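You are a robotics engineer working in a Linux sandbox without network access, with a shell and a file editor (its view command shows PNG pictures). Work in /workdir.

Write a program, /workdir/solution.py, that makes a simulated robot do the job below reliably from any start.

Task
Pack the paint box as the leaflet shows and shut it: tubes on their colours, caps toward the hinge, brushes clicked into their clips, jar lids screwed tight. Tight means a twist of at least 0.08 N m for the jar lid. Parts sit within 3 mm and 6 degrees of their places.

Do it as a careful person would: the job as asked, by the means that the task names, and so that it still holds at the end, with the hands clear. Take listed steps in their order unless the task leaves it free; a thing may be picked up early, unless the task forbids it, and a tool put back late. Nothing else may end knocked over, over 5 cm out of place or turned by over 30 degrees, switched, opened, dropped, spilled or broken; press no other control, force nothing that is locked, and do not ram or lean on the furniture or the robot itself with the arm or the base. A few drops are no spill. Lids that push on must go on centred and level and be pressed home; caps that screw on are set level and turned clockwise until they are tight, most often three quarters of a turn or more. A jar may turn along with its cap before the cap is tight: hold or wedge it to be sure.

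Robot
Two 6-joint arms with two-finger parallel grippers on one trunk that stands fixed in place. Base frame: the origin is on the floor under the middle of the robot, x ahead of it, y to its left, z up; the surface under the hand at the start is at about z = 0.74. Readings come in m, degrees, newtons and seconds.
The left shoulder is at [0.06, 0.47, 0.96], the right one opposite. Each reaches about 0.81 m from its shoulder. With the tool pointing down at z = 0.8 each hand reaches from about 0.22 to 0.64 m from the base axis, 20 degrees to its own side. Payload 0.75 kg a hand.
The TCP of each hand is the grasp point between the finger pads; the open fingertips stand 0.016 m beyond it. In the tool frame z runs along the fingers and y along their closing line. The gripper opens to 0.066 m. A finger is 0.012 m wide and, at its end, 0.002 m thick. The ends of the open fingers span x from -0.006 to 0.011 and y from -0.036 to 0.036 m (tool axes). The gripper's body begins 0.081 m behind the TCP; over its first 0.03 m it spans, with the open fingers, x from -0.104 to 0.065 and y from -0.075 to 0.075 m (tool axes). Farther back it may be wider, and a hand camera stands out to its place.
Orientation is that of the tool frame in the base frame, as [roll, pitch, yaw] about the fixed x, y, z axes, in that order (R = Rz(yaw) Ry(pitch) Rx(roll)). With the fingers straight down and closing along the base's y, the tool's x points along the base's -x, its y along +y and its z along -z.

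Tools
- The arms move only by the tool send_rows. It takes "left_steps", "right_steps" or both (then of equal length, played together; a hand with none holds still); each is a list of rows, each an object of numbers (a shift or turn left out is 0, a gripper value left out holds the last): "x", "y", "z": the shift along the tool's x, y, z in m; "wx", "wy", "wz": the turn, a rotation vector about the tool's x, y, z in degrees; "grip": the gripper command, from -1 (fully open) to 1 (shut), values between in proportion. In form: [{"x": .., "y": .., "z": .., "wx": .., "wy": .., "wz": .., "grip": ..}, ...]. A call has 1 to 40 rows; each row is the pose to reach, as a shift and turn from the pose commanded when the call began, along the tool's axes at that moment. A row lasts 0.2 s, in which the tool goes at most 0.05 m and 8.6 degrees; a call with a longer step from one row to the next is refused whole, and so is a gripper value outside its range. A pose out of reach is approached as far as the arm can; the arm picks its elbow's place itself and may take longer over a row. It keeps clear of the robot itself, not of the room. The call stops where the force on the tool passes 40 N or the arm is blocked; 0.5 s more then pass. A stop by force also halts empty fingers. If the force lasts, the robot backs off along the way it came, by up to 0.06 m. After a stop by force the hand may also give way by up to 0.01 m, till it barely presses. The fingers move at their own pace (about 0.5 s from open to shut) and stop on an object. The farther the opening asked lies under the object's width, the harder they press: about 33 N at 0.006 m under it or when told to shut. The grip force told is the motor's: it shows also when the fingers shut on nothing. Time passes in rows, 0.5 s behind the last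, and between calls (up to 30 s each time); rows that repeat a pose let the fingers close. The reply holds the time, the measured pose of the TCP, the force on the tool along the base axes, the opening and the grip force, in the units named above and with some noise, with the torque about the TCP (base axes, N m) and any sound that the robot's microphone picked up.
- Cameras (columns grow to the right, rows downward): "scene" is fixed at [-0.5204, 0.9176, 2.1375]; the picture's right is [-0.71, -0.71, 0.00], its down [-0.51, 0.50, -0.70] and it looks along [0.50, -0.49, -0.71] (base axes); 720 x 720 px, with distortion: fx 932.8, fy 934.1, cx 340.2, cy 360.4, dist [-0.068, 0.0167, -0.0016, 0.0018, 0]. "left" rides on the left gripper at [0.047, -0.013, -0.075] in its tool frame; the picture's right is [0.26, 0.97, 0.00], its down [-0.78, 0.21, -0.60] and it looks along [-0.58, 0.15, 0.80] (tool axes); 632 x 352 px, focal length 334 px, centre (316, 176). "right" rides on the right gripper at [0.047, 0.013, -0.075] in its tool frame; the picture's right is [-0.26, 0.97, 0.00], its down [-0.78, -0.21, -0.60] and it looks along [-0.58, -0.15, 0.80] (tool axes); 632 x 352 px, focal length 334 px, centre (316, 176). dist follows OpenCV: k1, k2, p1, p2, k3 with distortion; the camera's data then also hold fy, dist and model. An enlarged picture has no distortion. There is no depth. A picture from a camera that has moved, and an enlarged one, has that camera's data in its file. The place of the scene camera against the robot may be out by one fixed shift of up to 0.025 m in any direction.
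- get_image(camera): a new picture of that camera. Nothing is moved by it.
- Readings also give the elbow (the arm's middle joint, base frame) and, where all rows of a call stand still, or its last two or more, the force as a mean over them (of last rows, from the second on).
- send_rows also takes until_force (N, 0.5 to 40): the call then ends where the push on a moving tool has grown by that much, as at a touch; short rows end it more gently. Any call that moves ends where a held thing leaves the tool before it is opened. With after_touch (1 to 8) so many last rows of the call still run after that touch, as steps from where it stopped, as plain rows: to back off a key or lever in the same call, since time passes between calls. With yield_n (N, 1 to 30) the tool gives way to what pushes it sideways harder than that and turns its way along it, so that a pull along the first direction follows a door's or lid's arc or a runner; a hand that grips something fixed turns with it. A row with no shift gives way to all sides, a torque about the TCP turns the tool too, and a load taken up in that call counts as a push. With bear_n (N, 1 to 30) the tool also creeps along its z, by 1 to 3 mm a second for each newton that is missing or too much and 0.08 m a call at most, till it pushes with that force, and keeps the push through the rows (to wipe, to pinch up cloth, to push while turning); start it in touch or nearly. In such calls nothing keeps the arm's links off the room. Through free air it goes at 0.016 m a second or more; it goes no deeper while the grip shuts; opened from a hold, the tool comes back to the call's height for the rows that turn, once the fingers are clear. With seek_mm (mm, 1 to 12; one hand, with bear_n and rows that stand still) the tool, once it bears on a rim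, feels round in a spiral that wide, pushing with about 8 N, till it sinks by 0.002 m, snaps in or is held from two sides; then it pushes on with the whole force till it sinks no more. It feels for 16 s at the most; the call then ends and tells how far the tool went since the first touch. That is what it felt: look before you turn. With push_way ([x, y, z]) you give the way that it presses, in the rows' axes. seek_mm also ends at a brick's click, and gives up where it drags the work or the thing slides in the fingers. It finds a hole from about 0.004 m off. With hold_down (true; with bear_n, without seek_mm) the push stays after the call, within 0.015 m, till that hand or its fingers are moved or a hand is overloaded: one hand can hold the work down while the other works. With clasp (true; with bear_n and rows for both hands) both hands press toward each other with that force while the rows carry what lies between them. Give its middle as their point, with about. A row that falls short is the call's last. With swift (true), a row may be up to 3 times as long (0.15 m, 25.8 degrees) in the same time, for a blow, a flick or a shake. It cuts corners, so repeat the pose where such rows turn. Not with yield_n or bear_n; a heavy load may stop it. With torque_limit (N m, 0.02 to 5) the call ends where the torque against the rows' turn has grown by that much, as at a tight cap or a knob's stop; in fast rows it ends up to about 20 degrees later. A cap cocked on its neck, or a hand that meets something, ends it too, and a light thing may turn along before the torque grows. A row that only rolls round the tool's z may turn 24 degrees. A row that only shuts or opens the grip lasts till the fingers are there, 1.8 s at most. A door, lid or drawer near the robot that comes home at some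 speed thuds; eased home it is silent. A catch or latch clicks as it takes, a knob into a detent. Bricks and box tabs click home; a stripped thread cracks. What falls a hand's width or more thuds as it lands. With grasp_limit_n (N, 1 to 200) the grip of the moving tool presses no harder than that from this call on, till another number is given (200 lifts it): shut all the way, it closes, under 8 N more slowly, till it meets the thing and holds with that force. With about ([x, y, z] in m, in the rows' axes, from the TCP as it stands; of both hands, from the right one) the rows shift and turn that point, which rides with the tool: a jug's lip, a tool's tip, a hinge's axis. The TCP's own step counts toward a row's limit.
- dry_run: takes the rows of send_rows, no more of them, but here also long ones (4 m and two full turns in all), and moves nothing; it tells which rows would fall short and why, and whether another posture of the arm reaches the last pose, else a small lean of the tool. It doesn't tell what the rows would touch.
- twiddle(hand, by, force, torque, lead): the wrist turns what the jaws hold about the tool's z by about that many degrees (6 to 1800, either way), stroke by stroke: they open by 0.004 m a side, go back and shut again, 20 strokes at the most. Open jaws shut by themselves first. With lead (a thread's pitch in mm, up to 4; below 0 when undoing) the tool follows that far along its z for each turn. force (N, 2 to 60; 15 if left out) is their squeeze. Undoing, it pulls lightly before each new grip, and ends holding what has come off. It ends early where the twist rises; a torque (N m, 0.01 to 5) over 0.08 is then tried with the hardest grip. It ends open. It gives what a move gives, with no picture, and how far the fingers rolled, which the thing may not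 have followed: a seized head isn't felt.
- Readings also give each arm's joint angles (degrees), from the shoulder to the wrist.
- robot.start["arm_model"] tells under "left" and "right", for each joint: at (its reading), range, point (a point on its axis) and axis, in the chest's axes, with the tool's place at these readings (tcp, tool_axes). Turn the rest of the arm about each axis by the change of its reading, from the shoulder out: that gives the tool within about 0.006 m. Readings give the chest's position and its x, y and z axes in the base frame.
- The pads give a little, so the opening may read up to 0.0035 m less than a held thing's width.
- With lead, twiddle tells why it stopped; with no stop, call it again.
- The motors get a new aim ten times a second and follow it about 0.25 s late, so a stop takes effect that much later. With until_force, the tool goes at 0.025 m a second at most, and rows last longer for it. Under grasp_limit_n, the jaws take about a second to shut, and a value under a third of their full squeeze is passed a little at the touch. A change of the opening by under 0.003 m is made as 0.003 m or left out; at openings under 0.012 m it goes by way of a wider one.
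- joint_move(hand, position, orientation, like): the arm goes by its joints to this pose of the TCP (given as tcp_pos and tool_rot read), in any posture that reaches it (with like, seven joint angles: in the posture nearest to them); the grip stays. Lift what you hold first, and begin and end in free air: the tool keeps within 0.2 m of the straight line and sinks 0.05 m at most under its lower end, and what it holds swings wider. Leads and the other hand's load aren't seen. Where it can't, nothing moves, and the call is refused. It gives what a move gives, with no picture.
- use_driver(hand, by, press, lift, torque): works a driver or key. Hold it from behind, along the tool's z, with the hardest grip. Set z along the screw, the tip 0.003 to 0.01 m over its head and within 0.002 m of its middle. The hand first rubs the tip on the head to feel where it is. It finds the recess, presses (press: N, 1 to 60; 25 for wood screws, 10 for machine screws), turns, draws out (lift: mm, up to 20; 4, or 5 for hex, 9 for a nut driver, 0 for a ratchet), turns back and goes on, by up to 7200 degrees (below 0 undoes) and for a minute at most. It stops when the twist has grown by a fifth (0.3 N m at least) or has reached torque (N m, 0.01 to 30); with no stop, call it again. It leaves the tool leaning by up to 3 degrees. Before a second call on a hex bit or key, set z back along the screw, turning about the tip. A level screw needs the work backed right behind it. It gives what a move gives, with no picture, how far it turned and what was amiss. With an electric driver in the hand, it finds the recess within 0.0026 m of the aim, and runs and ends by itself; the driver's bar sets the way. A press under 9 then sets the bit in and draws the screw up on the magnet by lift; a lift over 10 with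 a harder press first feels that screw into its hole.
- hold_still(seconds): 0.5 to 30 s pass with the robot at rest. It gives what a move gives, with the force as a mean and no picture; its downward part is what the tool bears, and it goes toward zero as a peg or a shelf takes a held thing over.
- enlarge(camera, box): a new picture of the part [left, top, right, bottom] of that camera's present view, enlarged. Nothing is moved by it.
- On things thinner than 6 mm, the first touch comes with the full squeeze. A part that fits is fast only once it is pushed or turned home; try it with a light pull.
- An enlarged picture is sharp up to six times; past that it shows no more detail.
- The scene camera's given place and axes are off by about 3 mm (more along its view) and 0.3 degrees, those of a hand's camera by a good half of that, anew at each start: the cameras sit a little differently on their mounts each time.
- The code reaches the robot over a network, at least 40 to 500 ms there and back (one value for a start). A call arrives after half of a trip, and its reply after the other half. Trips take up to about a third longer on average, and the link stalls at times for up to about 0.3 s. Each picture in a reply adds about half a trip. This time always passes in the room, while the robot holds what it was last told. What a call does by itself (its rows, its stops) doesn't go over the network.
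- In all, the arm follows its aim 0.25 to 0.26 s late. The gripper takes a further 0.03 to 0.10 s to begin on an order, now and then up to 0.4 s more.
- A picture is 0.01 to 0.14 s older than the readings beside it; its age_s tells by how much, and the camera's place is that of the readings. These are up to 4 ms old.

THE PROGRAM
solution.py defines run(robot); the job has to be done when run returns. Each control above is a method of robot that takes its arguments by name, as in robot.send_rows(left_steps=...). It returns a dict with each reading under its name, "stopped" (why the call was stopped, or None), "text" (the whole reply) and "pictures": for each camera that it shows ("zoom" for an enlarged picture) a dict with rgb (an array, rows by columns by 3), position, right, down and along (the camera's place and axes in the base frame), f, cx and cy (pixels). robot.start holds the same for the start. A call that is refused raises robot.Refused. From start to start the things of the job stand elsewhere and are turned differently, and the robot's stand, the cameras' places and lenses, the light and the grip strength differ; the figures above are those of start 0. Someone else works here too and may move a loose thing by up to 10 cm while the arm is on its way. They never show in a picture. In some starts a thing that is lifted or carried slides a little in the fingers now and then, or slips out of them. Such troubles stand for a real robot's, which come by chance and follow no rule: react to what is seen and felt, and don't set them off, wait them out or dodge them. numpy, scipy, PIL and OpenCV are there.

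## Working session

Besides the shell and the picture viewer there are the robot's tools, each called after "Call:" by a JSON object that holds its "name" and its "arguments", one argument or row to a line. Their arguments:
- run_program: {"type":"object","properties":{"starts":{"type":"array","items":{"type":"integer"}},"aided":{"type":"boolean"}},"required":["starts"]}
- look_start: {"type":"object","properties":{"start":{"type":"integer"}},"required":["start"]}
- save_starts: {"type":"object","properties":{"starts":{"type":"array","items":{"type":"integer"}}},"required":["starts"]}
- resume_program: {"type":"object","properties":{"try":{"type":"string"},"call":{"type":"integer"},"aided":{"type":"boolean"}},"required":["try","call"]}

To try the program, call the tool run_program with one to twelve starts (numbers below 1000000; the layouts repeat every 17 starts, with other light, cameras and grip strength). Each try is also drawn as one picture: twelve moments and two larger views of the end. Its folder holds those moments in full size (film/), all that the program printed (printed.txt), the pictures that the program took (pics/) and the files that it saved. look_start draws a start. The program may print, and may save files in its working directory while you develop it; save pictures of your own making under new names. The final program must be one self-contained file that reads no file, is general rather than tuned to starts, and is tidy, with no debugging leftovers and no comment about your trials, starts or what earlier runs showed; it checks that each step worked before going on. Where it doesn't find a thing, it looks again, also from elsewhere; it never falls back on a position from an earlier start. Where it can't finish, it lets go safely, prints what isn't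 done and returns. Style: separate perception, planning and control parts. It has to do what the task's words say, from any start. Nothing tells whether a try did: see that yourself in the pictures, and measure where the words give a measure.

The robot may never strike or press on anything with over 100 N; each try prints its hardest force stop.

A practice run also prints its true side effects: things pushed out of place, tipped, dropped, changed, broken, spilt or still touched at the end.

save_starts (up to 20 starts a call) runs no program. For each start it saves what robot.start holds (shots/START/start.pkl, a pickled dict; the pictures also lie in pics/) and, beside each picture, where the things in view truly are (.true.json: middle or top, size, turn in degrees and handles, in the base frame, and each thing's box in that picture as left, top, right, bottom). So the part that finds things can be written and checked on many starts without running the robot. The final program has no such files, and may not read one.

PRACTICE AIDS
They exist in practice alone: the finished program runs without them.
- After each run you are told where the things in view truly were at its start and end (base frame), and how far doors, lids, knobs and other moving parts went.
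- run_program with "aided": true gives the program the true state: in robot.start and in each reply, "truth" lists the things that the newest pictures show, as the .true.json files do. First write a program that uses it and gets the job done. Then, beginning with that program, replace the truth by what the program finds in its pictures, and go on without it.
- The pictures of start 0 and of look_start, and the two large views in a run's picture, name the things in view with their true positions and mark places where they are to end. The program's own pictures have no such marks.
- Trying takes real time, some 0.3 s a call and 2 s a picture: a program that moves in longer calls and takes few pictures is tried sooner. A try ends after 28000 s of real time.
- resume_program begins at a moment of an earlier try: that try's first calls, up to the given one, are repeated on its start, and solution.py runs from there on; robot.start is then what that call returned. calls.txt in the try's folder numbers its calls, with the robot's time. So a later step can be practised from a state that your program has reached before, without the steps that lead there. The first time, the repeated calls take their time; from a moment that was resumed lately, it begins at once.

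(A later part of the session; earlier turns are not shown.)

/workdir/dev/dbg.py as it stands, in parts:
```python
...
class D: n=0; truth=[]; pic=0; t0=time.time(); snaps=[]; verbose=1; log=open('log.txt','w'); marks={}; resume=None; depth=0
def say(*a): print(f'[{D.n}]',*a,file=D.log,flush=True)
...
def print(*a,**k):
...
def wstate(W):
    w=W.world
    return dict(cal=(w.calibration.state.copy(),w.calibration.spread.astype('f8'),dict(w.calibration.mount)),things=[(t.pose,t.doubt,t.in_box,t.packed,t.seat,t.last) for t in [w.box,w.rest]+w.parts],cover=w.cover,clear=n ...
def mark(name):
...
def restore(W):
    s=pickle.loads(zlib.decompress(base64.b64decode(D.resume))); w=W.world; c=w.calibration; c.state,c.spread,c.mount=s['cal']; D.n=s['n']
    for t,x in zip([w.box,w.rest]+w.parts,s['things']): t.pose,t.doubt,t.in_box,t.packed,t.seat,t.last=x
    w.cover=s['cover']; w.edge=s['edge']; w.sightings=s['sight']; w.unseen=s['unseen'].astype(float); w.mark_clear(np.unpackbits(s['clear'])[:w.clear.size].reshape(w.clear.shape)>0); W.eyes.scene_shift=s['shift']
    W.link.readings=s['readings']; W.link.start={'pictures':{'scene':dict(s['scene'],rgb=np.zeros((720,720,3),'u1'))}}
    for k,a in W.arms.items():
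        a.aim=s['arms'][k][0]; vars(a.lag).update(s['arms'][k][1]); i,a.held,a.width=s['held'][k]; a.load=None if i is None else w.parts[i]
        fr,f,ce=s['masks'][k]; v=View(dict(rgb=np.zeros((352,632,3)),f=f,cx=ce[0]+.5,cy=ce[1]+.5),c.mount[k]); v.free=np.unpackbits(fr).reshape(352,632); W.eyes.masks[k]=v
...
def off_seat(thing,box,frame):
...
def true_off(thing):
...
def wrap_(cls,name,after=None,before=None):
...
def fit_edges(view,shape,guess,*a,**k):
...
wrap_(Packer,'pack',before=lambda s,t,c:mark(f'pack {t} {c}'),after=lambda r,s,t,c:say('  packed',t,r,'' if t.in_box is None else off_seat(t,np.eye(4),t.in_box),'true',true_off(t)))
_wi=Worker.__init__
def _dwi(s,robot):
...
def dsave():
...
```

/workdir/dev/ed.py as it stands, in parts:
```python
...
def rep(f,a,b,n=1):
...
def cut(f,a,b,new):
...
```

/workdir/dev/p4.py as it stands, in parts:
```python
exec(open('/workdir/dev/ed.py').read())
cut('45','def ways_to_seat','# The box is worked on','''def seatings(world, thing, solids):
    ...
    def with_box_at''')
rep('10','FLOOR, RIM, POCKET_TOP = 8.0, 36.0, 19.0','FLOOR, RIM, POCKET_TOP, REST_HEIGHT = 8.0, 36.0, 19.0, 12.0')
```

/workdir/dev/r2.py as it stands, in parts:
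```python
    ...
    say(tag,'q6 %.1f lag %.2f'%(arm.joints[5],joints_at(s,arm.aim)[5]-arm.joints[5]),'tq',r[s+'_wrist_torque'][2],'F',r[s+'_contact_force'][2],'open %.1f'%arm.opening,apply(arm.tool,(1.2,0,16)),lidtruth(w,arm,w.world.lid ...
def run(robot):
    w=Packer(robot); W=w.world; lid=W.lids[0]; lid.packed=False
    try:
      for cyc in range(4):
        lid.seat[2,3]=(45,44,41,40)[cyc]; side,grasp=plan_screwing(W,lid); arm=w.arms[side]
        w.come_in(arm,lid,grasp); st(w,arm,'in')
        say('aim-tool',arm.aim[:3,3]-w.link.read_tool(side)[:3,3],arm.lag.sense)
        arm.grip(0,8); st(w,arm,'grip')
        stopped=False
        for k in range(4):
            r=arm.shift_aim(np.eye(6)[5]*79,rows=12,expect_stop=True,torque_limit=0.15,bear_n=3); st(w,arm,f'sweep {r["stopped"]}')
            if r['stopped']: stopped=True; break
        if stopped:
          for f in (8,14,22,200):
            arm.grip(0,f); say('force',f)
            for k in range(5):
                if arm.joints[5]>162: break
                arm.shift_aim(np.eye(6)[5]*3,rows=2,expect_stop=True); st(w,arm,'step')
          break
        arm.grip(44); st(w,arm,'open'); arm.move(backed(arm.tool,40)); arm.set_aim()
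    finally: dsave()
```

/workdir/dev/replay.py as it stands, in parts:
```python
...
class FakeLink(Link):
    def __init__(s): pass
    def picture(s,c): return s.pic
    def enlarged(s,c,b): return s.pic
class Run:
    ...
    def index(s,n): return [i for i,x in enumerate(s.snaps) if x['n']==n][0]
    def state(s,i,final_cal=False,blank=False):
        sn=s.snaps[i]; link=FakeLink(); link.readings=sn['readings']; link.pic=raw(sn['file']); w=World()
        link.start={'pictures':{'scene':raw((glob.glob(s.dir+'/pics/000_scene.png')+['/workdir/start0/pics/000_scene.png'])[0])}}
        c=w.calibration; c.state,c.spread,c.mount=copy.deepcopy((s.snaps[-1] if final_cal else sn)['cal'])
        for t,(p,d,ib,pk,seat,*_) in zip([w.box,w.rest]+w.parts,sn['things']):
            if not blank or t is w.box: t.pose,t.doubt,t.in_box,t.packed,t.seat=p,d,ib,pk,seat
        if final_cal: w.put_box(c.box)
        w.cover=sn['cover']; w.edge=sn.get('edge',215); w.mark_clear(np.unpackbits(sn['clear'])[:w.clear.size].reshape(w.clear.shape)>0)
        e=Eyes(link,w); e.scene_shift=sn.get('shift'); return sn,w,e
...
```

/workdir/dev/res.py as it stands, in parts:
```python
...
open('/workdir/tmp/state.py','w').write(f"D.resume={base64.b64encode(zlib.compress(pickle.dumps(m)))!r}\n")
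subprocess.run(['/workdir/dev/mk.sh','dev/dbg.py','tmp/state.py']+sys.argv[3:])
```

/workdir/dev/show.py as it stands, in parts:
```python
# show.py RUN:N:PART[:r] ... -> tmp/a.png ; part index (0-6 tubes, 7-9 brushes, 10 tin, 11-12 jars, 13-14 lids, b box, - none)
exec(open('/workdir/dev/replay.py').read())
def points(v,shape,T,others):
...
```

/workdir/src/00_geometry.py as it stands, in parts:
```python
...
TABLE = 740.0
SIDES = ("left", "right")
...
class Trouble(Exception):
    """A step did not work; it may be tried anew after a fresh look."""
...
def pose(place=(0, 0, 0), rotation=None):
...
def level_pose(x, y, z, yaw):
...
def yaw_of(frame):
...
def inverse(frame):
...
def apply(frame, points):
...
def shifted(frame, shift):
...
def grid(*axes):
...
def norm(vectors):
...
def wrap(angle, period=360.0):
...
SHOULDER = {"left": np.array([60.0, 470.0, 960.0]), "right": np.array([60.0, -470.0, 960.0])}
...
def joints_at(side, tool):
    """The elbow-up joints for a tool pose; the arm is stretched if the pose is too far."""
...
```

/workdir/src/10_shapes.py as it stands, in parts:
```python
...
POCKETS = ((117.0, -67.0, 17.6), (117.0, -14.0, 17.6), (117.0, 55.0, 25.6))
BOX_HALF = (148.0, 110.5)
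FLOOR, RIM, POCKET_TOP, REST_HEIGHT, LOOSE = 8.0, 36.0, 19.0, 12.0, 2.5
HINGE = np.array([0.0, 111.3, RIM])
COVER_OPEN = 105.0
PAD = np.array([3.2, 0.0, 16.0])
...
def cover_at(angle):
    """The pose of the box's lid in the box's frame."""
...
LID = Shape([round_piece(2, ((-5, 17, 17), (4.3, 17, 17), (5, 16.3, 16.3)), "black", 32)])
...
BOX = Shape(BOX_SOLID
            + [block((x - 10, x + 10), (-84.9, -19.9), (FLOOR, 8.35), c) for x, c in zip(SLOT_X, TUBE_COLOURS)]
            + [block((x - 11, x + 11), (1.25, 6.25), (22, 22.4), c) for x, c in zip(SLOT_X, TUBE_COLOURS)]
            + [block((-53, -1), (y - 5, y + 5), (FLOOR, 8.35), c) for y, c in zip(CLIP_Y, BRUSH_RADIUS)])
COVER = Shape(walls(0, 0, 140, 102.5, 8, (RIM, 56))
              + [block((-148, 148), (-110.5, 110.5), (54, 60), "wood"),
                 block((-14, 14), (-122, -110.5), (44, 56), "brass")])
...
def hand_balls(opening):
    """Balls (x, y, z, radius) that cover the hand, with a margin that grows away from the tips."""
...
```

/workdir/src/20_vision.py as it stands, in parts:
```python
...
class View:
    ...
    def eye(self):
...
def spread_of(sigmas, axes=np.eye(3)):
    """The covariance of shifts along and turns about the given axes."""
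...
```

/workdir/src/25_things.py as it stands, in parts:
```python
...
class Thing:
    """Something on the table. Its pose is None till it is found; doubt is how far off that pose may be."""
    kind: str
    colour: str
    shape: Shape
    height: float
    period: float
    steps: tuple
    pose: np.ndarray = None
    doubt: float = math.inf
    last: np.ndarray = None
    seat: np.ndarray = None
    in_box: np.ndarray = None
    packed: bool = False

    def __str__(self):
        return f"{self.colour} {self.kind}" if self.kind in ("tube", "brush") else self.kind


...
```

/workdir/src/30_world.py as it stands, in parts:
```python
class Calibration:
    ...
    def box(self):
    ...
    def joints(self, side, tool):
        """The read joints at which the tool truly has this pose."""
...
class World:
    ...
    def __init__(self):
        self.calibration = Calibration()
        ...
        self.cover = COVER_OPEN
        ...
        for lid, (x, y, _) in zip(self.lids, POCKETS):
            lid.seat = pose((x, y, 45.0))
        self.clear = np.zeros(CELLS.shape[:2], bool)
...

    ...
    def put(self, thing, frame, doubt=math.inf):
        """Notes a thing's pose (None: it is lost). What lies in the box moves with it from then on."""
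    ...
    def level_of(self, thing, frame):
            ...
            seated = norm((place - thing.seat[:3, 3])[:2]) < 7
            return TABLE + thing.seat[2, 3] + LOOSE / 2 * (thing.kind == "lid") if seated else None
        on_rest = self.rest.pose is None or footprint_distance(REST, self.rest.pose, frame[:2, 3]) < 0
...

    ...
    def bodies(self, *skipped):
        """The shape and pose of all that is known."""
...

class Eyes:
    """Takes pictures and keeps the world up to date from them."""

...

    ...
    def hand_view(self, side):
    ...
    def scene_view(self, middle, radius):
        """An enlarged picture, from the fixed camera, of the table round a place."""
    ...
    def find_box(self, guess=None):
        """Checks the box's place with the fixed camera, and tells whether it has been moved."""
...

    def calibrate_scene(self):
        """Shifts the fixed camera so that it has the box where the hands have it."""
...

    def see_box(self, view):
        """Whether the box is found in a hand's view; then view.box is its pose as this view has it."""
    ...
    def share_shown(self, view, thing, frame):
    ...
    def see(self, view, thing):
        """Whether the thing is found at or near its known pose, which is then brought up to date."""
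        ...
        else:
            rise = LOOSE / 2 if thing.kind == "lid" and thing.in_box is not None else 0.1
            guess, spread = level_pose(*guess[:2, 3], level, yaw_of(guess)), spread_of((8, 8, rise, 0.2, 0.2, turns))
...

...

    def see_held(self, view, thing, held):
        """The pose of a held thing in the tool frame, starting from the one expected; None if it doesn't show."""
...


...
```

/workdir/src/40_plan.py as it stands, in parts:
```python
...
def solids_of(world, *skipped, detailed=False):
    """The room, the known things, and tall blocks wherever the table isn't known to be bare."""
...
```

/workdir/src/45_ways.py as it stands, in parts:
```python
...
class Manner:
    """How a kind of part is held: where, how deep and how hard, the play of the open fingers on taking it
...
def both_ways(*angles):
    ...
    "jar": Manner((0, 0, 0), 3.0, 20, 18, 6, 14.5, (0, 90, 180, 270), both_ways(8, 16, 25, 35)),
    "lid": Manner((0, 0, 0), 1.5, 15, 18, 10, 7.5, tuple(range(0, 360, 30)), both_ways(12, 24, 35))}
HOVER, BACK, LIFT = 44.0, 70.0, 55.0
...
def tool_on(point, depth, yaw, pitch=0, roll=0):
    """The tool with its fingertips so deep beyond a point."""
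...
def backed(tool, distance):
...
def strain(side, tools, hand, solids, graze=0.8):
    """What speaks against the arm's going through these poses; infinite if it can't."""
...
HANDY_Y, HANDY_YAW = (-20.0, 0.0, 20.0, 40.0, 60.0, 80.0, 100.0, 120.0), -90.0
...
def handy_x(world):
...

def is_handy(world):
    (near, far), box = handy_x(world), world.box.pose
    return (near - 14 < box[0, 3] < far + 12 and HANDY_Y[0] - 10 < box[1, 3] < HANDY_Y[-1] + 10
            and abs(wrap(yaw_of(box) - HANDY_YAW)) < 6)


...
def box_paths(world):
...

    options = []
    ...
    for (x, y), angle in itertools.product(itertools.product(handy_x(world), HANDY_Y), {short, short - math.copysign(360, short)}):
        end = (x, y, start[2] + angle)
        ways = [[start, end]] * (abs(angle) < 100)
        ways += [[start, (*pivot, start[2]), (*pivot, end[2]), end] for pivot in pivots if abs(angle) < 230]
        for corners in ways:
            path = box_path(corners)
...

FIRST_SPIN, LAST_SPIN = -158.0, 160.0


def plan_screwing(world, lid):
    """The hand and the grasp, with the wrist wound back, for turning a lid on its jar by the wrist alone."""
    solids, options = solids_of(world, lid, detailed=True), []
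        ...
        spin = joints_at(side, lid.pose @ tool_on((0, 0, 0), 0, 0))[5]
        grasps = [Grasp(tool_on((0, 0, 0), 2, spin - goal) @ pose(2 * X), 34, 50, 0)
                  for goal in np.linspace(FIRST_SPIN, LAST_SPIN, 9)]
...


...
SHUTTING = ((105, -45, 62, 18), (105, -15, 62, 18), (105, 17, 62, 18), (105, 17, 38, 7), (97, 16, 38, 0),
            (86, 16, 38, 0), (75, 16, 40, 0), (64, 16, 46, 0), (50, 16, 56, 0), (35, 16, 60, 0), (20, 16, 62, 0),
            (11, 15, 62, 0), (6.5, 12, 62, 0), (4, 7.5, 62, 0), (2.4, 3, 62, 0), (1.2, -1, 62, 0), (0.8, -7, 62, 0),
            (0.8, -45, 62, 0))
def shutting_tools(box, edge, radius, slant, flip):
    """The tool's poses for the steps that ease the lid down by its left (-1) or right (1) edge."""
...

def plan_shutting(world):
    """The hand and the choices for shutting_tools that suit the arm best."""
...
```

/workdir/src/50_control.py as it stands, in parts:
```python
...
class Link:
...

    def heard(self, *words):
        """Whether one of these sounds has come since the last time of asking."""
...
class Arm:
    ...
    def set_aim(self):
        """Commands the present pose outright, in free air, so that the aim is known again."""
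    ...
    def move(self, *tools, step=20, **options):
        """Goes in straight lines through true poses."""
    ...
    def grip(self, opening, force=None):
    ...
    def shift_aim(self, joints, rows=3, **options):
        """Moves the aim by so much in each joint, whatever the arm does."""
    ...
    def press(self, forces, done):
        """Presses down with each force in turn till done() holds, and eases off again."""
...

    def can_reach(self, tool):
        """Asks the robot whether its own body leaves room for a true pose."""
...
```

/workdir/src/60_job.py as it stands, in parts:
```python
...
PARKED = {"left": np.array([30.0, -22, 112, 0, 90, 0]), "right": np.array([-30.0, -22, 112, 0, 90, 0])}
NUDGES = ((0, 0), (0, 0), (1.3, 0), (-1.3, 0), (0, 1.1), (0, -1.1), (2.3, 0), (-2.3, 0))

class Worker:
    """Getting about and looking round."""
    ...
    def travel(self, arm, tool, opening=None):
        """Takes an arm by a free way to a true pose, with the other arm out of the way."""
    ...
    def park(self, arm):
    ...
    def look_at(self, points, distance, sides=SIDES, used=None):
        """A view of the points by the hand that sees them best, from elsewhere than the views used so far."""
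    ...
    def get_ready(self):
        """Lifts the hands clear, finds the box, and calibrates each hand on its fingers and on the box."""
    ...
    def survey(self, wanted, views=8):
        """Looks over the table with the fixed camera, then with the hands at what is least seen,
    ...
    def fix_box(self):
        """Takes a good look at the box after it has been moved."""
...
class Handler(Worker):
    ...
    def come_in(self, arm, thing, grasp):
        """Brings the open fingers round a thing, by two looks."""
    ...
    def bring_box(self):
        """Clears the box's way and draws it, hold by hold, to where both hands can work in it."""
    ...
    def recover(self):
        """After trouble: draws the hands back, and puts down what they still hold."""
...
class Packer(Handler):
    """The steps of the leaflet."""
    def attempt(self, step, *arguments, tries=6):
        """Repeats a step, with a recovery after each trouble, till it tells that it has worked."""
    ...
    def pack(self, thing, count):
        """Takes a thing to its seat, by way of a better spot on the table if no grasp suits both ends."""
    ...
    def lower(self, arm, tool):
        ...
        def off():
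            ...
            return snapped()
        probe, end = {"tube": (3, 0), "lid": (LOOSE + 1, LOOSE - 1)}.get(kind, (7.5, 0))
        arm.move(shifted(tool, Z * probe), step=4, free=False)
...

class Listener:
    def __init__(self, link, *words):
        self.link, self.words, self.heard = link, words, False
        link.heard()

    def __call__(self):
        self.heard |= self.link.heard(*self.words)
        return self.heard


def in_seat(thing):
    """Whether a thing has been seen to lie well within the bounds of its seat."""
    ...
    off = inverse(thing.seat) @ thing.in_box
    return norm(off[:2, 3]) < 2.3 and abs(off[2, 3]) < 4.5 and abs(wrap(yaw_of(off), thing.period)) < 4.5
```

Call:
{"name": "resume_program", "arguments": {
  "try": "022_start12",
  "call": 506,
  "aided": true
}}

```text
start 12: the program ran to its end; ended at 1420 s after 101 calls; force stops 0; side effects: pochade cap0 is still touched; picture: runs/027_start12/film.png
truly, at the start (base frame, m): paint box middle [0.365, 0.074, 0.758], turned -88.0 degrees; white paint tube middle [0.475, 0.276, 0.749], turned 85.0 degrees; yellow paint tube middle [0.418, 0.38, 0.749], turned 34.0 degrees; orange paint tube middle [0.67, 0.205, 0.749], turned 138.0 degrees; red paint tube middle [0.273, 0.345, 0.749], turned 79.0 degrees; purple paint tube middle [0.316, 0.284, 0.749], turned 91.0 degrees; blue paint tube middle [0.37, 0.542, 0.749], turned 99.0 degrees; green paint tube middle [0.27, 0.489, 0.749], turned 177.0 degrees; wax jar middle [0.538, -0.27, 0.758], turned -81.0 degrees; wax jar middle [0.32, -0.278, 0.758], turned -111.0 degrees; tack tin middle [0.412, -0.335, 0.759], turned 166.0 degrees; red paint brush middle [0.397, -0.199, 0.756], turned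 9.0 degrees; blue paint brush middle [0.386, -0.133, 0.756], turned 9.0 degrees; black paint brush middle [0.392, -0.166, 0.757], turned 9.0 degrees; jar lid middle [0.285, -0.334, 0.745], turned 3.0 degrees; jar lid middle [0.241, -0.255, 0.745], turned 28.0 degrees
truly, at the end (base frame, m): paint box middle [0.365, 0.074, 0.758], turned -89.0 degrees; white paint tube middle [0.322, 0.199, 0.757], turned -89.0 degrees; orange paint tube middle [0.67, 0.205, 0.749], turned 138.0 degrees; red paint tube middle [0.273, 0.345, 0.749], turned 79.0 degrees; purple paint tube middle [0.316, 0.284, 0.749], turned 91.0 degrees; blue paint tube middle [0.37, 0.542, 0.749], turned 99.0 degrees; green paint tube middle [0.27, 0.489, 0.749], turned 177.0 degrees; wax jar middle [0.538, -0.27, 0.758], turned -81.0 degrees; wax jar middle [0.312, -0.043, 0.767], turned -179.0 degrees; tack tin middle [0.409, 0.281, 0.759], turned -179.0 degrees; red paint brush middle [0.397, -0.197, 0.756], turned 9.0 degrees; blue paint brush middle [0.386, -0.131, 0.756], turned 9.0 degrees; black paint brush middle [0.43, 0.108, 0.766], turned -108.0 degrees; jar lid middle [0.313, -0.042, 0.783], turned -84.0 degrees; jar lid middle [0.241, -0.255, 0.745], turned 28.0 degrees; brush rest middle [0.391, -0.163, 0.748], turned -81.0 degrees
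truly, parts that move: paint box lid turns from 0 (shut) to 105 (open) degrees: 105 at the start, 105 to 105 on the way, 105 at the end
calls 607 pics 44 real 217 cpu 4 sim 1419.6
```

```bash
cd /workdir && cat runs/027*/log.txt | tail -n +31 | cut -c1-230
```

```text
[546]      grip 44.0 -> 43.8
[547] open q6 157.0 lag 0.06 tq 0.0 F -0.7 open 43.8 [308.8 -50.6 777.8] (([0.309, -0.049, 0.782], 3.0, 0), ([0.361, 0.07], -88.0), (0.766, -178.0, 0))
[552]      boxfit right 0.96 362 [-0.2 -0.6 -0.4  0.  -0.   0.1] err [-0.7 -0.1 -0.4  0.5]
[552]      ok lid sup 1.00 n 61 col 0.78 sh 1.00 [308.3 -49.1 782.3] err [-0.7 -0.1  0.3 -0.3]
[554]      settled [-0.6 -0.6 -0.7] 0.4
[555]      boxfit right 0.92 349 [ 0.1 -0.3 -0.5  0.1 -0.   0.1] err [-0.4 -0.3 -0.5  0.4]
[555]      ok lid sup 0.96 n 83 col 0.81 sh 1.00 [308.4 -49.3 781.7] err [-0.6 -0.3 -0.3 -0.3]
[556]      settled [0.9 0.3 0.4] 0.2
[557] in q6 -158.9 lag -0.08 tq -0.04 F 3.3 open 49.8 [309.3 -49.  780.1] (([0.309, -0.049, 0.782], 3.0, 0), ([0.361, 0.07], -88.0), (0.766, -178.0, 0))
[557] aim-tool [1.1 0.1 2.2] [-1.  1.  1. -1. -1. -1.]
[558]      grip 0.0 -> 33.3
[559] grip q6 -158.8 lag -0.12 tq -0.02 F 6.5 open 33.3 [309.  -50.9 776.5] (([0.31, -0.049, 0.782], 4.0, 0), ([0.361, 0.07], -88.0), (0.766, -178.0, 0))
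[561] sweep None q6 -80.6 lag 0.69 tq 0.12 F 7.1 open 32.7 [309.5 -50.2 776.3] (([0.31, -0.049, 0.782], -68.0, 0), ([0.361, 0.07], -88.0), (0.766, -180.0, 0))
[562]    ! send_rows ['stopped in row 7 (right hand): the torque grew by the amount asked; the commanded pose is now the measured one']
[563] sweep stopped in row 7 (right hand): the torque grew by the amount asked; the commanded pose is now the measured one q6 -42.6 lag 0.00 tq -0.09 F 2.2 open 33.0 [310.  -53.7 776.3] (([0.31, -0.049, 0.782], -84.0, 0), ([0.361,
[564]      grip 0.0 -> 32.7
[564] force 8
[566] step q6 -40.8 lag 1.21 tq 0.07 F -1.5 open 32.7 [309.9 -54.1 776.5] (([0.31, -0.049, 0.782], -86.0, 0), ([0.361, 0.07], -88.0), (0.766, -178.0, 0))
[568] step q6 -38.1 lag 1.56 tq 0.24 F -1.7 open 33.0 [309.6 -53.9 776.6] (([0.31, -0.049, 0.782], -87.0, 1), ([0.361, 0.07], -88.0), (0.766, -180.0, 1))
[570] step q6 -35.7 lag 2.10 tq 0.21 F 0.0 open 32.7 [309.5 -54.  776.6] (([0.31, -0.049, 0.782], -87.0, 0), ([0.361, 0.07], -88.0), (0.766, -180.0, 0))
[572] step q6 -32.0 lag 1.38 tq 0.18 F 3.3 open 32.7 [309.2 -54.4 776.7] (([0.31, -0.049, 0.782], -87.0, 1), ([0.361, 0.07], -88.0), (0.766, -180.0, 1))
[574] step q6 -29.5 lag 1.93 tq 0.35 F 4.7 open 32.7 [309.1 -54.8 776.5] (([0.31, -0.049, 0.782], -87.0, 0), ([0.361, 0.07], -88.0), (0.766, -180.0, 0))
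[575]      grip 0.0 -> 32.4
[575] force 14
[577] step q6 -26.7 lag 2.16 tq 0.44 F 5.6 open 32.4 [309.1 -55.3 776.4] (([0.31, -0.049, 0.782], -87.0, 1), ([0.361, 0.07], -88.0), (0.766, -180.0, 1))
[579] step q6 -23.5 lag 1.89 tq 0.31 F 5.8 open 32.4 [308.7 -55.4 776.5] (([0.31, -0.049, 0.782], -87.0, 1), ([0.361, 0.07], -88.0), (0.766, -180.0, 1))
[581] step q6 -20.3 lag 1.75 tq 0.31 F 4.3 open 32.1 [308.2 -55.5 776.5] (([0.31, -0.048, 0.782], -87.0, 1), ([0.361, 0.07], -88.0), (0.766, -180.0, 1))
[583] step q6 -17.7 lag 2.13 tq 0.39 F 3.8 open 31.8 [307.8 -55.6 776.6] (([0.31, -0.048, 0.782], -87.0, 1), ([0.361, 0.07], -88.0), (0.766, -180.0, 1))
[585] step q6 -15.0 lag 2.40 tq 0.45 F 4.8 open 31.8 [307.6 -55.8 776.6] (([0.31, -0.048, 0.782], -87.0, 1), ([0.361, 0.07], -88.0), (0.766, -180.0, 1))
[586]      grip 0.0 -> 31.8
[586] force 22
[588] step q6 -12.5 lag 2.93 tq 0.53 F 4.2 open 31.5 [306.9 -56.2 776.7] (([0.31, -0.048, 0.782], -88.0, 1), ([0.361, 0.07], -88.0), (0.766, -180.0, 1))
[590] step q6 -8.8 lag 2.23 tq 0.41 F 7.9 open 31.2 [306.5 -56.2 776.6] (([0.31, -0.048, 0.782], -88.0, 1), ([0.361, 0.071], -88.0), (0.766, 180.0, 1))
[592] step q6 -5.9 lag 2.34 tq 0.45 F 5.7 open 30.9 [305.6 -56.1 776.8] (([0.31, -0.047, 0.782], -88.0, 1), ([0.362, 0.071], -88.0), (0.766, 180.0, 1))
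[594] step q6 -3.3 lag 2.72 tq 0.47 F 6.7 open 30.3 [305.1 -55.9 776.9] (([0.31, -0.046, 0.782], -88.0, 1), ([0.362, 0.072], -88.0), (0.767, 180.0, 1))
[596] step q6 -0.5 lag 2.90 tq 0.52 F 6.4 open 30.0 [304.6 -55.7 776.6] (([0.311, -0.046, 0.782], -88.0, 1), ([0.363, 0.072], -88.0), (0.767, 179.0, 1))
[597]      grip 0.0 -> 30.0
[597] force 200
[599] step q6 1.3 lag 4.15 tq 0.78 F 4.2 open 30.0 [304.2 -55.4 776.7] (([0.311, -0.046, 0.782], -89.0, 1), ([0.363, 0.072], -88.0), (0.767, 179.0, 1))
[601] step q6 5.6 lag 2.79 tq 0.45 F 7.4 open 28.8 [303.3 -54.7 776.9] (([0.311, -0.044, 0.782], -89.0, 1), ([0.364, 0.073], -89.0), (0.767, 179.0, 1))
[603] step q6 8.7 lag 2.77 tq 0.48 F 7.2 open 28.2 [302.6 -54.7 776.9] (([0.311, -0.044, 0.782], -89.0, 2), ([0.364, 0.073], -89.0), (0.767, 179.0, 2))
[605] step q6 11.1 lag 3.33 tq 0.65 F 6.0 open 27.6 [301.7 -54.8 777.2] (([0.311, -0.044, 0.782], -89.0, 2), ([0.364, 0.074], -89.0), (0.767, 179.0, 2))
[607] step q6 15.9 lag 1.53 tq 0.2 F 5.2 open 25.2 [300.6 -53.8 777.3] (([0.313, -0.042, 0.783], -84.0, 2), ([0.365, 0.074], -89.0), (0.767, -179.0, 2))
[607] PRINT calls 607 pics 44 real 217 cpu 4 sim 1419.6
```

```bash
cd /workdir
cat > /tmp/e.py <<'EOF'
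exec(open('/workdir/dev/ed.py').read())
rep('10','FLOOR, RIM, POCKET_TOP, REST_HEIGHT, LOOSE = 8.0, 36.0, 19.0, 12.0, 2.5','FLOOR, RIM, POCKET_TOP, REST_HEIGHT = 8.0, 36.0, 19.0, 12.0\nLID_TIGHT, THREAD_LENGTH, THREAD_PITCH = 41.8, 5.7, 3.0')
rep('30','lid.seat = pose((x, y, 45.0))','lid.seat = pose((x, y, LID_TIGHT + THREAD_LENGTH))')
rep('30','''            return TABLE + thing.seat[2, 3] + LOOSE / 2 * (thing.kind == "lid") if seated else None''',
'''            lowest = thing.seat[2, 3] - THREAD_LENGTH * (thing.kind == "lid")
            return TABLE + np.clip(place[2], lowest, thing.seat[2, 3]) if seated else None''')
rep('30','rise = LOOSE / 2 if','rise = 1.5 if')
rep('30','''    def calibrate_scene(self):''','''    def see_cover(self):
        """Notes whether the box's lid is open or down."""
        world = self.world
        view = self.scene_view(world.box.pose[:3, 3], 300)

        def support(angle):
            frame = world.box.pose @ cover_at(angle)
            return fit_edges(view, COVER, frame, spread_of((3, 3, 3, 1, 1, 1)), [(BOX, world.box.pose)]).support
        world.cover = max((COVER_OPEN, 0.0), key=support)

    def calibrate_scene(self):''')
rep('30','''    def see_held(self''','''    def is_down(self, view, lid):
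        """Whether a lid is seen at the lower end of its jar's thread."""
        guess = view.box @ shifted(lid.seat, -Z * THREAD_LENGTH / 2)
        fit = fit_edges(view, lid.shape, guess, spread_of((0.4, 0.4, 4, 0.2, 0.2, 0.1)), self.world.bodies(lid))
        return fit.support > 0.6 and apply(inverse(view.box), fit.pose[:3, 3])[2] < LID_TIGHT + 1.5

    def see_held(self''')
rep('25','    packed: bool = False\n','    packed: bool = False\n    tight: bool = False\n')
rep('45','FIRST_SPIN, LAST_SPIN = -158.0, 160.0','FIRST_SPIN, LAST_SPIN = -158.0, 154.0')
rep('45','tool_on((0, 0, 0), 2, spin - goal) @ pose(2 * X), 34, 50, 0)','tool_on((0, 0, 0), 0.5, spin - goal) @ pose(2 * X), 34, 46, 0)')
rep('45','''def plan_screwing(world, lid):
    """The hand and the grasp, with the wrist wound back, for turning a lid on its jar by the wrist alone."""''','''def plan_screwing(world, lid):
    """The hand and the grasp, with the wrist wound back, that turn a lid on its jar by the wrist alone."""''')
rep('45','''def is_handy(world):
    (near, far), box = handy_x(world), world.box.pose
    return (near - 14 < box[0, 3] < far + 12 and HANDY_Y[0] - 10 < box[1, 3] < HANDY_Y[-1] + 10
            and abs(wrap(yaw_of(box) - HANDY_YAW)) < 6)''','''def jar_reach(box):
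    """How far the right arm has to reach for the farther jar."""
    return max(norm(apply(box, (x, y, 0))[:2] - SHOULDER["right"][:2]) for x, y, _ in POCKETS[:2])


def is_handy(world):
    (near, far), box = handy_x(world), world.box.pose
    return (near - 14 < box[0, 3] < far + 12 and HANDY_Y[0] - 10 < box[1, 3] < HANDY_Y[-1] + 10
            and abs(wrap(yaw_of(box) - HANDY_YAW)) < 6 and jar_reach(box) < 580)''')
rep('45','''        end = (x, y, start[2] + angle)
''','''        end = (x, y, start[2] + angle)
        if jar_reach(level_pose(x, y, TABLE, HANDY_YAW)) > 565:
            continue
''')
rep('50','''    def can_reach(self''','''    def twist(self, last_spin, torque):
        """Turns the wrist clockwise up to a joint angle, bearing down lightly; tells whether it meets that torque."""
        def felt():
            return -self.tool[:3, 2] @ self.link.readings[f"{self.side}_wrist_torque"]

        spin = np.eye(6)[5]
        for _ in range(8):
            angle = min(80.0, last_spin - self.joints[5])
            if angle < 3:
                break
            reply = self.shift_aim(spin * angle, math.ceil(angle / 6.7), expect_stop=True, torque_limit=torque, bear_n=3)
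            if reply["stopped"] or felt() > torque:
                torques = []
                for _ in range(4):
                    self.shift_aim(spin * 3.3, 2)
                    torques.append(felt())
                if np.median(torques[1:]) > torque:
                    self.shift_aim(spin * (self.joints - joints_at(self.side, self.aim)), 1)
                    return True
        return False

    def can_reach(self''')
rep('60','''(LOOSE + 1, LOOSE - 1)''','(1, -1)')
rep('45','"lid": Manner((0, 0, 0), 1.5, 15, 18, 10, 7.5,','"lid": Manner((0, 0, 0), 1.5, 15, 18, 10, 5,')
rep('60','''abs(off[2, 3]) < 4.5 and''','''off[2, 3] < 3 and''')
rep('60','''

class Listener:''','''
    def screw(self, lid, count):
        """Turns a lid on its jar, stroke by stroke, till it is down and takes the twist."""
        if count and not self.pack(lid, count):
            return False
        for stroke in range(5):
            side, grasp = plan_screwing(self.world, lid)
            arm = self.arms[side]
            self.come_in(arm, lid, grasp)
            arm.grip(0, 9 if stroke < 3 else 13)
            if abs(arm.opening - grasp.width) > 4:
                raise Trouble("the hand has missed the lid")
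            first_spin = arm.joints[5]
            resisted = arm.twist(LAST_SPIN, TWIST)
            self.world.put(lid, shifted(lid.pose, Z * THREAD_PITCH * (first_spin - arm.joints[5]) / 360), 5)
            arm.grip(grasp.width + 8)
            arm.move(backed(arm.tool, 45), step=10, free=False)
            arm.set_aim()
            if resisted:
                view = self.eyes.hand_view(side)
                lid.tight = self.eyes.see_box(view) and self.eyes.is_down(view, lid)
                if lid.tight:
                    break
        return lid.tight

    def inspect(self, count):
        """Looks into the box once more; what isn't seen in its seat counts as not packed."""
        world, used = self.world, {side: [] for side in SIDES}
        self.eyes.find_box()
        unchecked = [part for part in world.parts if part.packed]
        for _ in range(4):
            if unchecked:
                points = np.concatenate([apply(part.pose, part.shape.half * grid((-1, 1), (-1, 1), (1,))) for part in unchecked])
                view = self.look_at(points, 250, used=used)
                if self.eyes.see_box(view):
                    unchecked = [part for part in unchecked if not self.eyes.finds_seated(view, part)]
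        for part in unchecked:
            part.packed, part.doubt = False, 15
        return True

    def shut(self, count):
        """Eases the box's lid down by its edge and presses it home."""
        clicked = Listener(self.link, "click")
        self.eyes.see_cover()
        if self.world.cover:
            self.bring_box()
            self.fix_box()
            self.ease_down(*plan_shutting(self.world))
            self.eyes.see_cover()
        if self.world.cover:
            return False
        self.eyes.find_box()
        side, tool = plan_press(self.world)
        arm = self.arms[side]
        self.travel(arm, backed(tool, 40), 0)
        if self.eyes.find_box():
            raise Trouble("the box has been moved")
        arm.move(tool, step=8, free=False)
        arm.press((6, 12, 19, 26, 33), Listener(self.link, "click"), then=4)
        arm.move(backed(tool, BACK), free=False)
        return clicked()

    def ease_down(self, side, choice):
        arm, tools = self.arms[side], shutting_tools(self.world.box.pose, *choice)
        self.travel(arm, tools[0], SHUTTING[0][2])
        if self.eyes.find_box():
            raise Trouble("the box has been moved")
        for tool, (angle, _, opening, _) in zip(tools[1:], SHUTTING[1:]):
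            arm.move(tool, opening=opening, step=14, free=angle == COVER_OPEN)

    def do_job(self):
        """Goes through the leaflet, and gives the list of what is left undone."""
        world = self.world
        if not self.attempt(self.begin, tries=3):
            return ["the box was not found, so nothing is packed"]
        for _ in range(3):
            for group in (world.tubes, world.brushes, [world.tin] + world.jars, world.lids):
                for part in group * 2:
                    if not part.packed and self.attempt(self.pack, part, tries=4) or part.packed:
                        if part.kind == "lid" and not part.tight:
                            self.attempt(self.screw, part, tries=3)
            self.attempt(self.inspect, tries=2)
            undone = [f"the {part} is not in its place" for part in world.parts if not part.packed]
            undone += ["a jar lid is not tight" for lid in world.lids if not lid.tight]
            if not undone:
                return [] if self.attempt(self.shut, tries=4) else ["the box is not latched"]
        return undone + ["the box is not shut"]

    def begin(self, count):
        self.get_ready()
        self.survey(self.world.parts)
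        return True

    def stand_down(self):
        """Lets go of what the hands still hold and takes them clear."""
        if any(arm.load for arm in self.arms.values()):
            with contextlib.suppress(Trouble):
                self.recover()
        for arm in self.arms.values():
            with contextlib.suppress(Trouble):
                self.park(arm)


class Listener:''')
cut('60','class Listener:','def in_seat','''class Listener:
    """Tells whether a sound has come since it began to listen."""

    def __init__(self, link, word):
        self.sounds, self.first, self.word = link.sounds, len(link.sounds), word

    def __call__(self):
        return any(self.word in sound for sound in self.sounds[self.first:])


''')
cut('50','    def heard(self','    def picture','')
rep('60','''and abs(wrap(yaw_of(off), thing.period)) < 4.5
''','''and abs(wrap(yaw_of(off), thing.period)) < 4.5


def run(robot):
    packer = Packer(robot)
    undone = packer.do_job()
    packer.stand_down()
    print("Not done: " + "; ".join(undone) + "." if undone else "The paint box is packed and shut.")
''')
rep('60','NUDGES = ','TWIST = 0.15\nNUDGES = ')
rep('60','arm.press((6, 12, 19, 26, 33), Listener(self.link, "click"), then=4)','arm.press((6, 12, 19, 26, 33), Listener(self.link, "click"))')
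rep('30','''    def is_down(self''','''    def finds_seated(self, view, part):
        """Whether a packed part is seen where it belongs."""
        before = copy.copy(part)
        if self.share_shown(view, part, part.pose) > 0.5 and self.see(view, part) and in_seat(part):
            return True
        part.pose, part.in_box, part.doubt = before.pose, before.in_box, before.doubt
        return False

    def is_down(self''')
rep('45','''def plan_shutting(world):''','''def plan_press(world):
    """The hand and the pose with which shut fingers touch the box's lid behind its catch."""
    solids = solids_of(world, *world.parts, detailed=True)
    options = []
    for side, yaw, pitch in itertools.product(SIDES, range(0, 360, 45), both_ways(12, 24)):
        tool = world.box.pose @ tool_on((0, -88, 61), 0, yaw, pitch)
        cost = strain(side, (backed(tool, BACK), backed(tool, 6)), hand_balls(0), solids)
        away = max(0.0, 290 - tool[0, 3]) * (tool[0, 2] + 0.6) / 4
        options.append((cost + (pitch / 15) ** 2 + away + norm(tool[:3, 3] - SHOULDER[side]) / 40, side, tool))
    cost, side, tool = min(options, key=first_of)
    if cost == math.inf:
        raise Trouble("no hand can press the lid home")
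    return side, tool


def plan_shutting(world):''')
s=open('/workdir/src/60_job.py').read(); i=s.index('def in_seat'); j=s.index('def run(')
f=s[i:j]; open('/workdir/src/60_job.py','w').write(s[:i]+s[j:])
rep('30','class Eyes:',f+'class Eyes:')
rep('dev/dbg.py','_wi=Worker.__init__','''wrap_(Packer,'screw',before=lambda s,t,c:mark(f'screw {c}'),after=lambda r,s,t,c:say('  screwed',r,true_off(t)))
wrap_(Packer,'inspect',before=lambda s,c:mark('inspect'),after=lambda r,s,c:say('  inspected',*[f"\\n      {t} {t.packed} {'' if t.in_box is None else off_seat(t,np.eye(4),t.in_box)} true {true_off(t) if t.pose is not None else ''}" for t in s.world.parts]))
wrap_(Packer,'shut',before=lambda s,c:mark(f'shut {c}'),after=lambda r,s,c:say('  shut',r))
wrap_(Packer,'ease_down',before=lambda s,*a:say('  ease',a))
wrap_(Eyes,'see_cover',lambda r,s:say('  cover',s.world.cover))
wrap_(Eyes,'is_down',lambda r,s,v,l:say('  is_down',r,'%.2f'%D.fit.support,apply(inverse(v.box),D.fit.pose[:3,3]),true_off(l)))
wrap_(Arm,'twist',lambda r,s,*a:say('  twist',r,'spin %.0f'%s.joints[5],'tips',apply(s.tool,PAD)))
wrap_(Worker,'get_ready',lambda r,s:mark('ready'))
wrap_(Worker,'survey',lambda r,s,*a:say('  surveyed edge',s.world.edge,'box',s.world.box.pose[:2,3],*[f'{t}:{t.doubt:.0f}' for t in s.world.parts],s.world.rest.pose is not None))
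_wi=Worker.__init__''')
rep('dev/dbg.py','t.packed,t.seat,t.last) for t','t.packed,t.seat,t.last,t.tight) for t')
rep('dev/dbg.py','t.pose,t.doubt,t.in_box,t.packed,t.seat,t.last=x','t.pose,t.doubt,t.in_box,t.packed,_,t.last,t.tight=(x+(False,))[:7]')
rep('dev/replay.py','t.pose,t.doubt,t.in_box,t.packed,t.seat=p,d,ib,pk,seat','t.pose,t.doubt,t.in_box,t.packed=p,d,ib,pk')
open('/workdir/dev/r0.py','w').write('''_run=run
def run(robot):
    if D.resume: Packer.begin=lambda s,c:True
    try: _run(robot)
    finally: dsave()
''')
open('/workdir/dev/r2.py','w').write('''def run(robot):
    w=Packer(robot); W=w.world; lid=W.lids[0]
    try:
        w.attempt(w.screw,lid,tries=1)
        w.attempt(w.inspect,tries=1)
        w.attempt(w.shut,tries=1)
        w.stand_down()
    finally: dsave()
''')
EOF
python3 /tmp/e.py; python3 dev/res.py 022 506 dev/r2.py; grep -n LOOSE src/*
```

```text
(no output)
```

Call:
{"name": "resume_program", "arguments": {
  "try": "022_start12",
  "call": 506,
  "aided": true
}}

```text
start 12: the program ran to its end; ended at 1481 s after 92 calls; force stops 1, the hardest at 43 N; side effects: none; picture: runs/028_start12/film.png
truly, at the start (base frame, m): paint box middle [0.365, 0.074, 0.758], turned -88.0 degrees; white paint tube middle [0.475, 0.276, 0.749], turned 85.0 degrees; yellow paint tube middle [0.418, 0.38, 0.749], turned 34.0 degrees; orange paint tube middle [0.67, 0.205, 0.749], turned 138.0 degrees; red paint tube middle [0.273, 0.345, 0.749], turned 79.0 degrees; purple paint tube middle [0.316, 0.284, 0.749], turned 91.0 degrees; blue paint tube middle [0.37, 0.542, 0.749], turned 99.0 degrees; green paint tube middle [0.27, 0.489, 0.749], turned 177.0 degrees; wax jar middle [0.538, -0.27, 0.758],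 turned -81.0 degrees; wax jar middle [0.32, -0.278, 0.758], turned -111.0 degrees; tack tin middle [0.412, -0.335, 0.759], turned 166.0 degrees; red paint brush middle [0.397, -0.199, 0.756], turned 9.0 degrees; blue paint brush middle [0.386, -0.133, 0.756], turned 9.0 degrees; black paint brush middle [0.392, -0.166, 0.757], turned 9.0 degrees; jar lid middle [0.285, -0.334, 0.745], turned 3.0 degrees; jar lid middle [0.241, -0.255, 0.745], turned 28.0 degrees
truly, at the end (base frame, m): paint box middle [0.361, 0.07, 0.758], turned -88.0 degrees; white paint tube middle [0.316, 0.195, 0.757], turned -88.0 degrees; yellow paint tube middle [0.318, 0.162, 0.757], turned -88.0 degrees; orange paint tube middle [0.67, 0.205, 0.749], turned 138.0 degrees; red paint tube middle [0.273, 0.345, 0.749], turned 79.0 degrees; purple paint tube middle [0.316, 0.284, 0.749], turned 91.0 degrees; blue paint tube middle [0.37, 0.542, 0.749], turned 99.0 degrees; green paint tube middle [0.27, 0.489, 0.749], turned 177.0 degrees; wax jar middle [0.538, -0.27, 0.758], turned -81.0 degrees; wax jar middle [0.31, -0.05, 0.766], turned -178.0 degrees; tack tin middle [0.409, 0.281, 0.759], turned -179.0 degrees; red paint brush middle [0.397, -0.197, 0.756], turned 9.0 degrees; blue paint brush middle [0.386, -0.131, 0.756], turned 9.0 degrees; black paint brush middle [0.425, 0.106, 0.766], turned -106.0 degrees; jar lid middle [0.31, -0.05, 0.782], turned -85.0 degrees; jar lid middle [0.241, -0.255, 0.745], turned 28.0 degrees
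truly, parts that move: paint box lid turns from 0 (shut) to 105 (open) degrees: 105 at the start, 105 to 105 on the way, 105 at the end
calls 598 pics 18 real 244 cpu 9 sim 1480.5
```

```bash
cd /workdir && grep -v -e settled -e boxfit runs/028*/log.txt | cut -c1-230
```

```text
[506] ===== screw 0 t=1288 real=0
[509]      ok lid sup 1.00 n 63 col 0.83 sh 1.00 [309.4 -49.2 786. ] err [-0.6 -0.2 -1.  -0.3]
[511]      ok lid sup 1.00 n 82 col 0.82 sh 1.00 [309.4 -49.1 786. ] err [-0.6 -0.1 -1.  -0.3]
[515]      grip 0.0 -> 33.0
[519]   twist False spin 154 tips [310.8 -45.2 782. ]
[520]      grip 42.0 -> 42.3
[525]      ok lid sup 1.00 n 62 col 0.82 sh 1.00 [309.3 -49.3 783.8] err [-0.7 -0.3 -1.2 -0.3]
[527]      ok lid sup 1.00 n 81 col 0.81 sh 1.00 [309.5 -49.2 784. ] err [-0.5 -0.2 -1.  -0.3]
[529]      grip 0.0 -> 33.0
[533]   twist False spin 154 tips [310.4 -47.3 777.6]
[534]      grip 42.0 -> 42.0
[539]      ok lid sup 0.98 n 62 col 0.81 sh 1.00 [309.4 -48.9 782.5] err [-0.6  0.1  0.5 -0.3]
[541]      ok lid sup 0.96 n 82 col 0.81 sh 1.00 [309.4 -49.3 782. ] err [-0.6 -0.3  0.  -0.3]
[543]      grip 0.0 -> 32.7
[550]   twist True spin 13 tips [309.1 -49.6 776.2]
[551]      grip 42.0 -> 42.0
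[554]   is_down True 0.88 [117.4 -66.8  41.7] [ 1.1  1.1 -5.5 -0. ] tilt 0
[554]   screwed True [ 1.1  1.1 -5.5 -0. ] tilt 0
[554] ===== inspect t=1393 real=143
[557]      ok lid sup 1.00 n 48 col 0.85 sh 1.00 [309.6 -49.8 780.7] err [-0.4  0.2 -1.3 -0.3]
[564]   inspected 
      white tube False [ 0.7  0.5  3.2 -0.2] true [-1.5 -0.3 -0.5  0. ] tilt 0 
      yellow tube True [-1.3  1.6 -0.  -1.3] true [-1.4  0.5 -0.5  0. ] tilt 0 
      orange tube False  true [ -65.1  353.8   -8.5 -134. ] tilt 0 
      red tube False  true [-251.9  -38.    -8.5  167. ] tilt 0 
      purple tube False  true [-222.4    2.8   -8.5  179. ] tilt 0 
      blue tube False  true [-511.4   65.8   -8.5 -173. ] tilt 0 
      green tube False  true [-494.9  -36.    -8.5  -95. ] tilt 0 
      red brush False  true [295.1 -10.1  -8.5  97. ] tilt 0 
      blue brush False  true [228.8 -45.8  -9.5  97. ] tilt 0 
      black brush False  true  
      tin False  true [-326.2  -10.4   -8.    89. ] tilt 0 
      jar False [ 0.8 -0.3 -3.3  0.4] true [1.1 1.1 0.  0. ] tilt 0 
      jar False  true [229.  168.3  -8.    7. ] tilt 0 
      lid True [ 0.3  0.2 -6.8  0.3] true [ 1.1  1.1 -5.5 -0. ] tilt 0 
      lid False  true [ 203.6 -128.   -42.5   -0. ] tilt 0
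[564] ===== shut 0 t=1426 real=174
[565]   cover 105.0
[567]   ease ('left', [-1, 195, 45, -1])
[584]    ! send_rows ['heard: thud']
[587]   cover 0.0
[596]    ! send_rows ['stopped in row 4 (left hand): the force on the tool passed its limit at 43 N (the readings are from after the stop); the commanded pose is now the measured one']
[597]   shut False
[598] PRINT calls 598 pics 18 real 244 cpu 9 sim 1480.5
```

View /workdir/runs/028_start12/film.png

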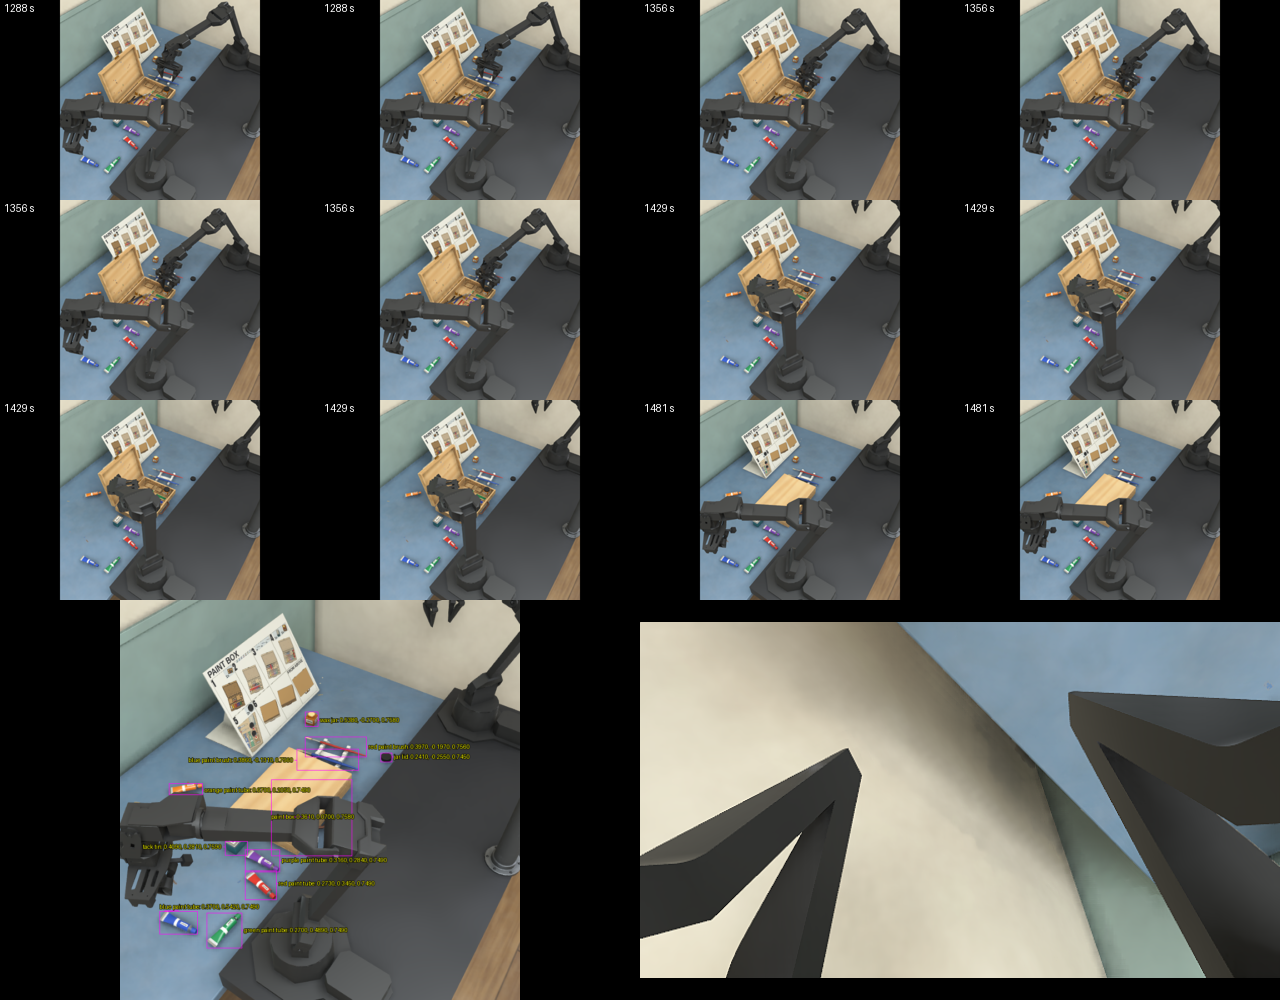

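```bash
cd /workdir && ls runs/028*/ runs/028*/film; tail -42 runs/028*/calls.txt | tr '\n' ';'; sed -n '/inspect t/,/inspected/p' runs/028*/log.txt
```

```text
runs/028_start12/:
calls.txt
film
film.png
log.txt
marks.pkl
pics
printed.txt
snaps.pkl
solution.py

runs/028_start12/film:
00_1288s.png
01_1288s.png
02_1356s.png
03_1356s.png
04_1356s.png
05_1356s.png
06_1429s.png
07_1429s.png
08_1429s.png
09_1429s.png
10_1481s.png
11_1481s.png
557 1396.7 s get_image;558 1404.2 s send_rows;559 1411.4 s send_rows;560 1411.5 s get_image;561 1420.8 s send_rows;562 1420.9 s get_image;563 1426.0 s send_rows;564 1426.0 s get_image;565 1426.4 s enlarge;566 1428.9 s send_rows;567 1429.0 s get_image;568 1433.4 s send_rows;569 1433.4 s enlarge;570 1435.0 s send_rows;571 1436.4 s send_rows;572 1437.4 s send_rows;573 1438.8 s send_rows;574 1440.3 s send_rows;575 1441.9 s send_rows;576 1443.5 s send_rows;577 1445.3 s send_rows;578 1447.2 s send_rows;579 1449.0 s send_rows;580 1450.3 s send_rows;581 1451.5 s send_rows;582 1452.5 s send_rows;583 1453.5 s send_rows;584 1454.5 s send_rows;585 1455.5 s send_rows;586 1457.0 s send_rows;587 1457.1 s enlarge;588 1457.3 s enlarge;589 1462.1 s send_rows;590 1462.2 s enlarge;591 1464.4 s send_rows;592 1465.9 s send_rows;593 1467.3 s send_rows;594 1468.7 s send_rows;595 1470.0 s send_rows;596 1471.5 s send_rows;597 1473.5 s send_rows;598 1480.5 s send_rows;[554] ===== inspect t=1393 real=143
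[555]      boxfit None 0.94 469 [-0.1 -0.1  1.5 -0.4 -0.  -0.3] err [-0.3 -0.1  1.5  0.1]
[557]      boxfit right 0.93 546 [-0.2 -0.1  0.2  0.2 -0.1  0. ] err [-0.3  0.   0.2  0.4]
[557]      ok lid sup 1.00 n 48 col 0.85 sh 1.00 [309.6 -49.8 780.7] err [-0.4  0.2 -1.3 -0.3]
[560]      boxfit left 0.97 622 [-0.2  0.  -0.   0.  -0.   0.1] err [-0.2 -0.  -0.   0.5]
[562]      boxfit left 0.96 739 [-0.1 -0.  -0.1  0.   0.1  0. ] err [-0.3 -0.  -0.1  0.4]
[564]      boxfit left 0.97 555 [ 0.   0.1 -0.4  0.  -0.   0.1] err [-0.2 -0.2 -0.4  0.5]
[564]   inspected 
```

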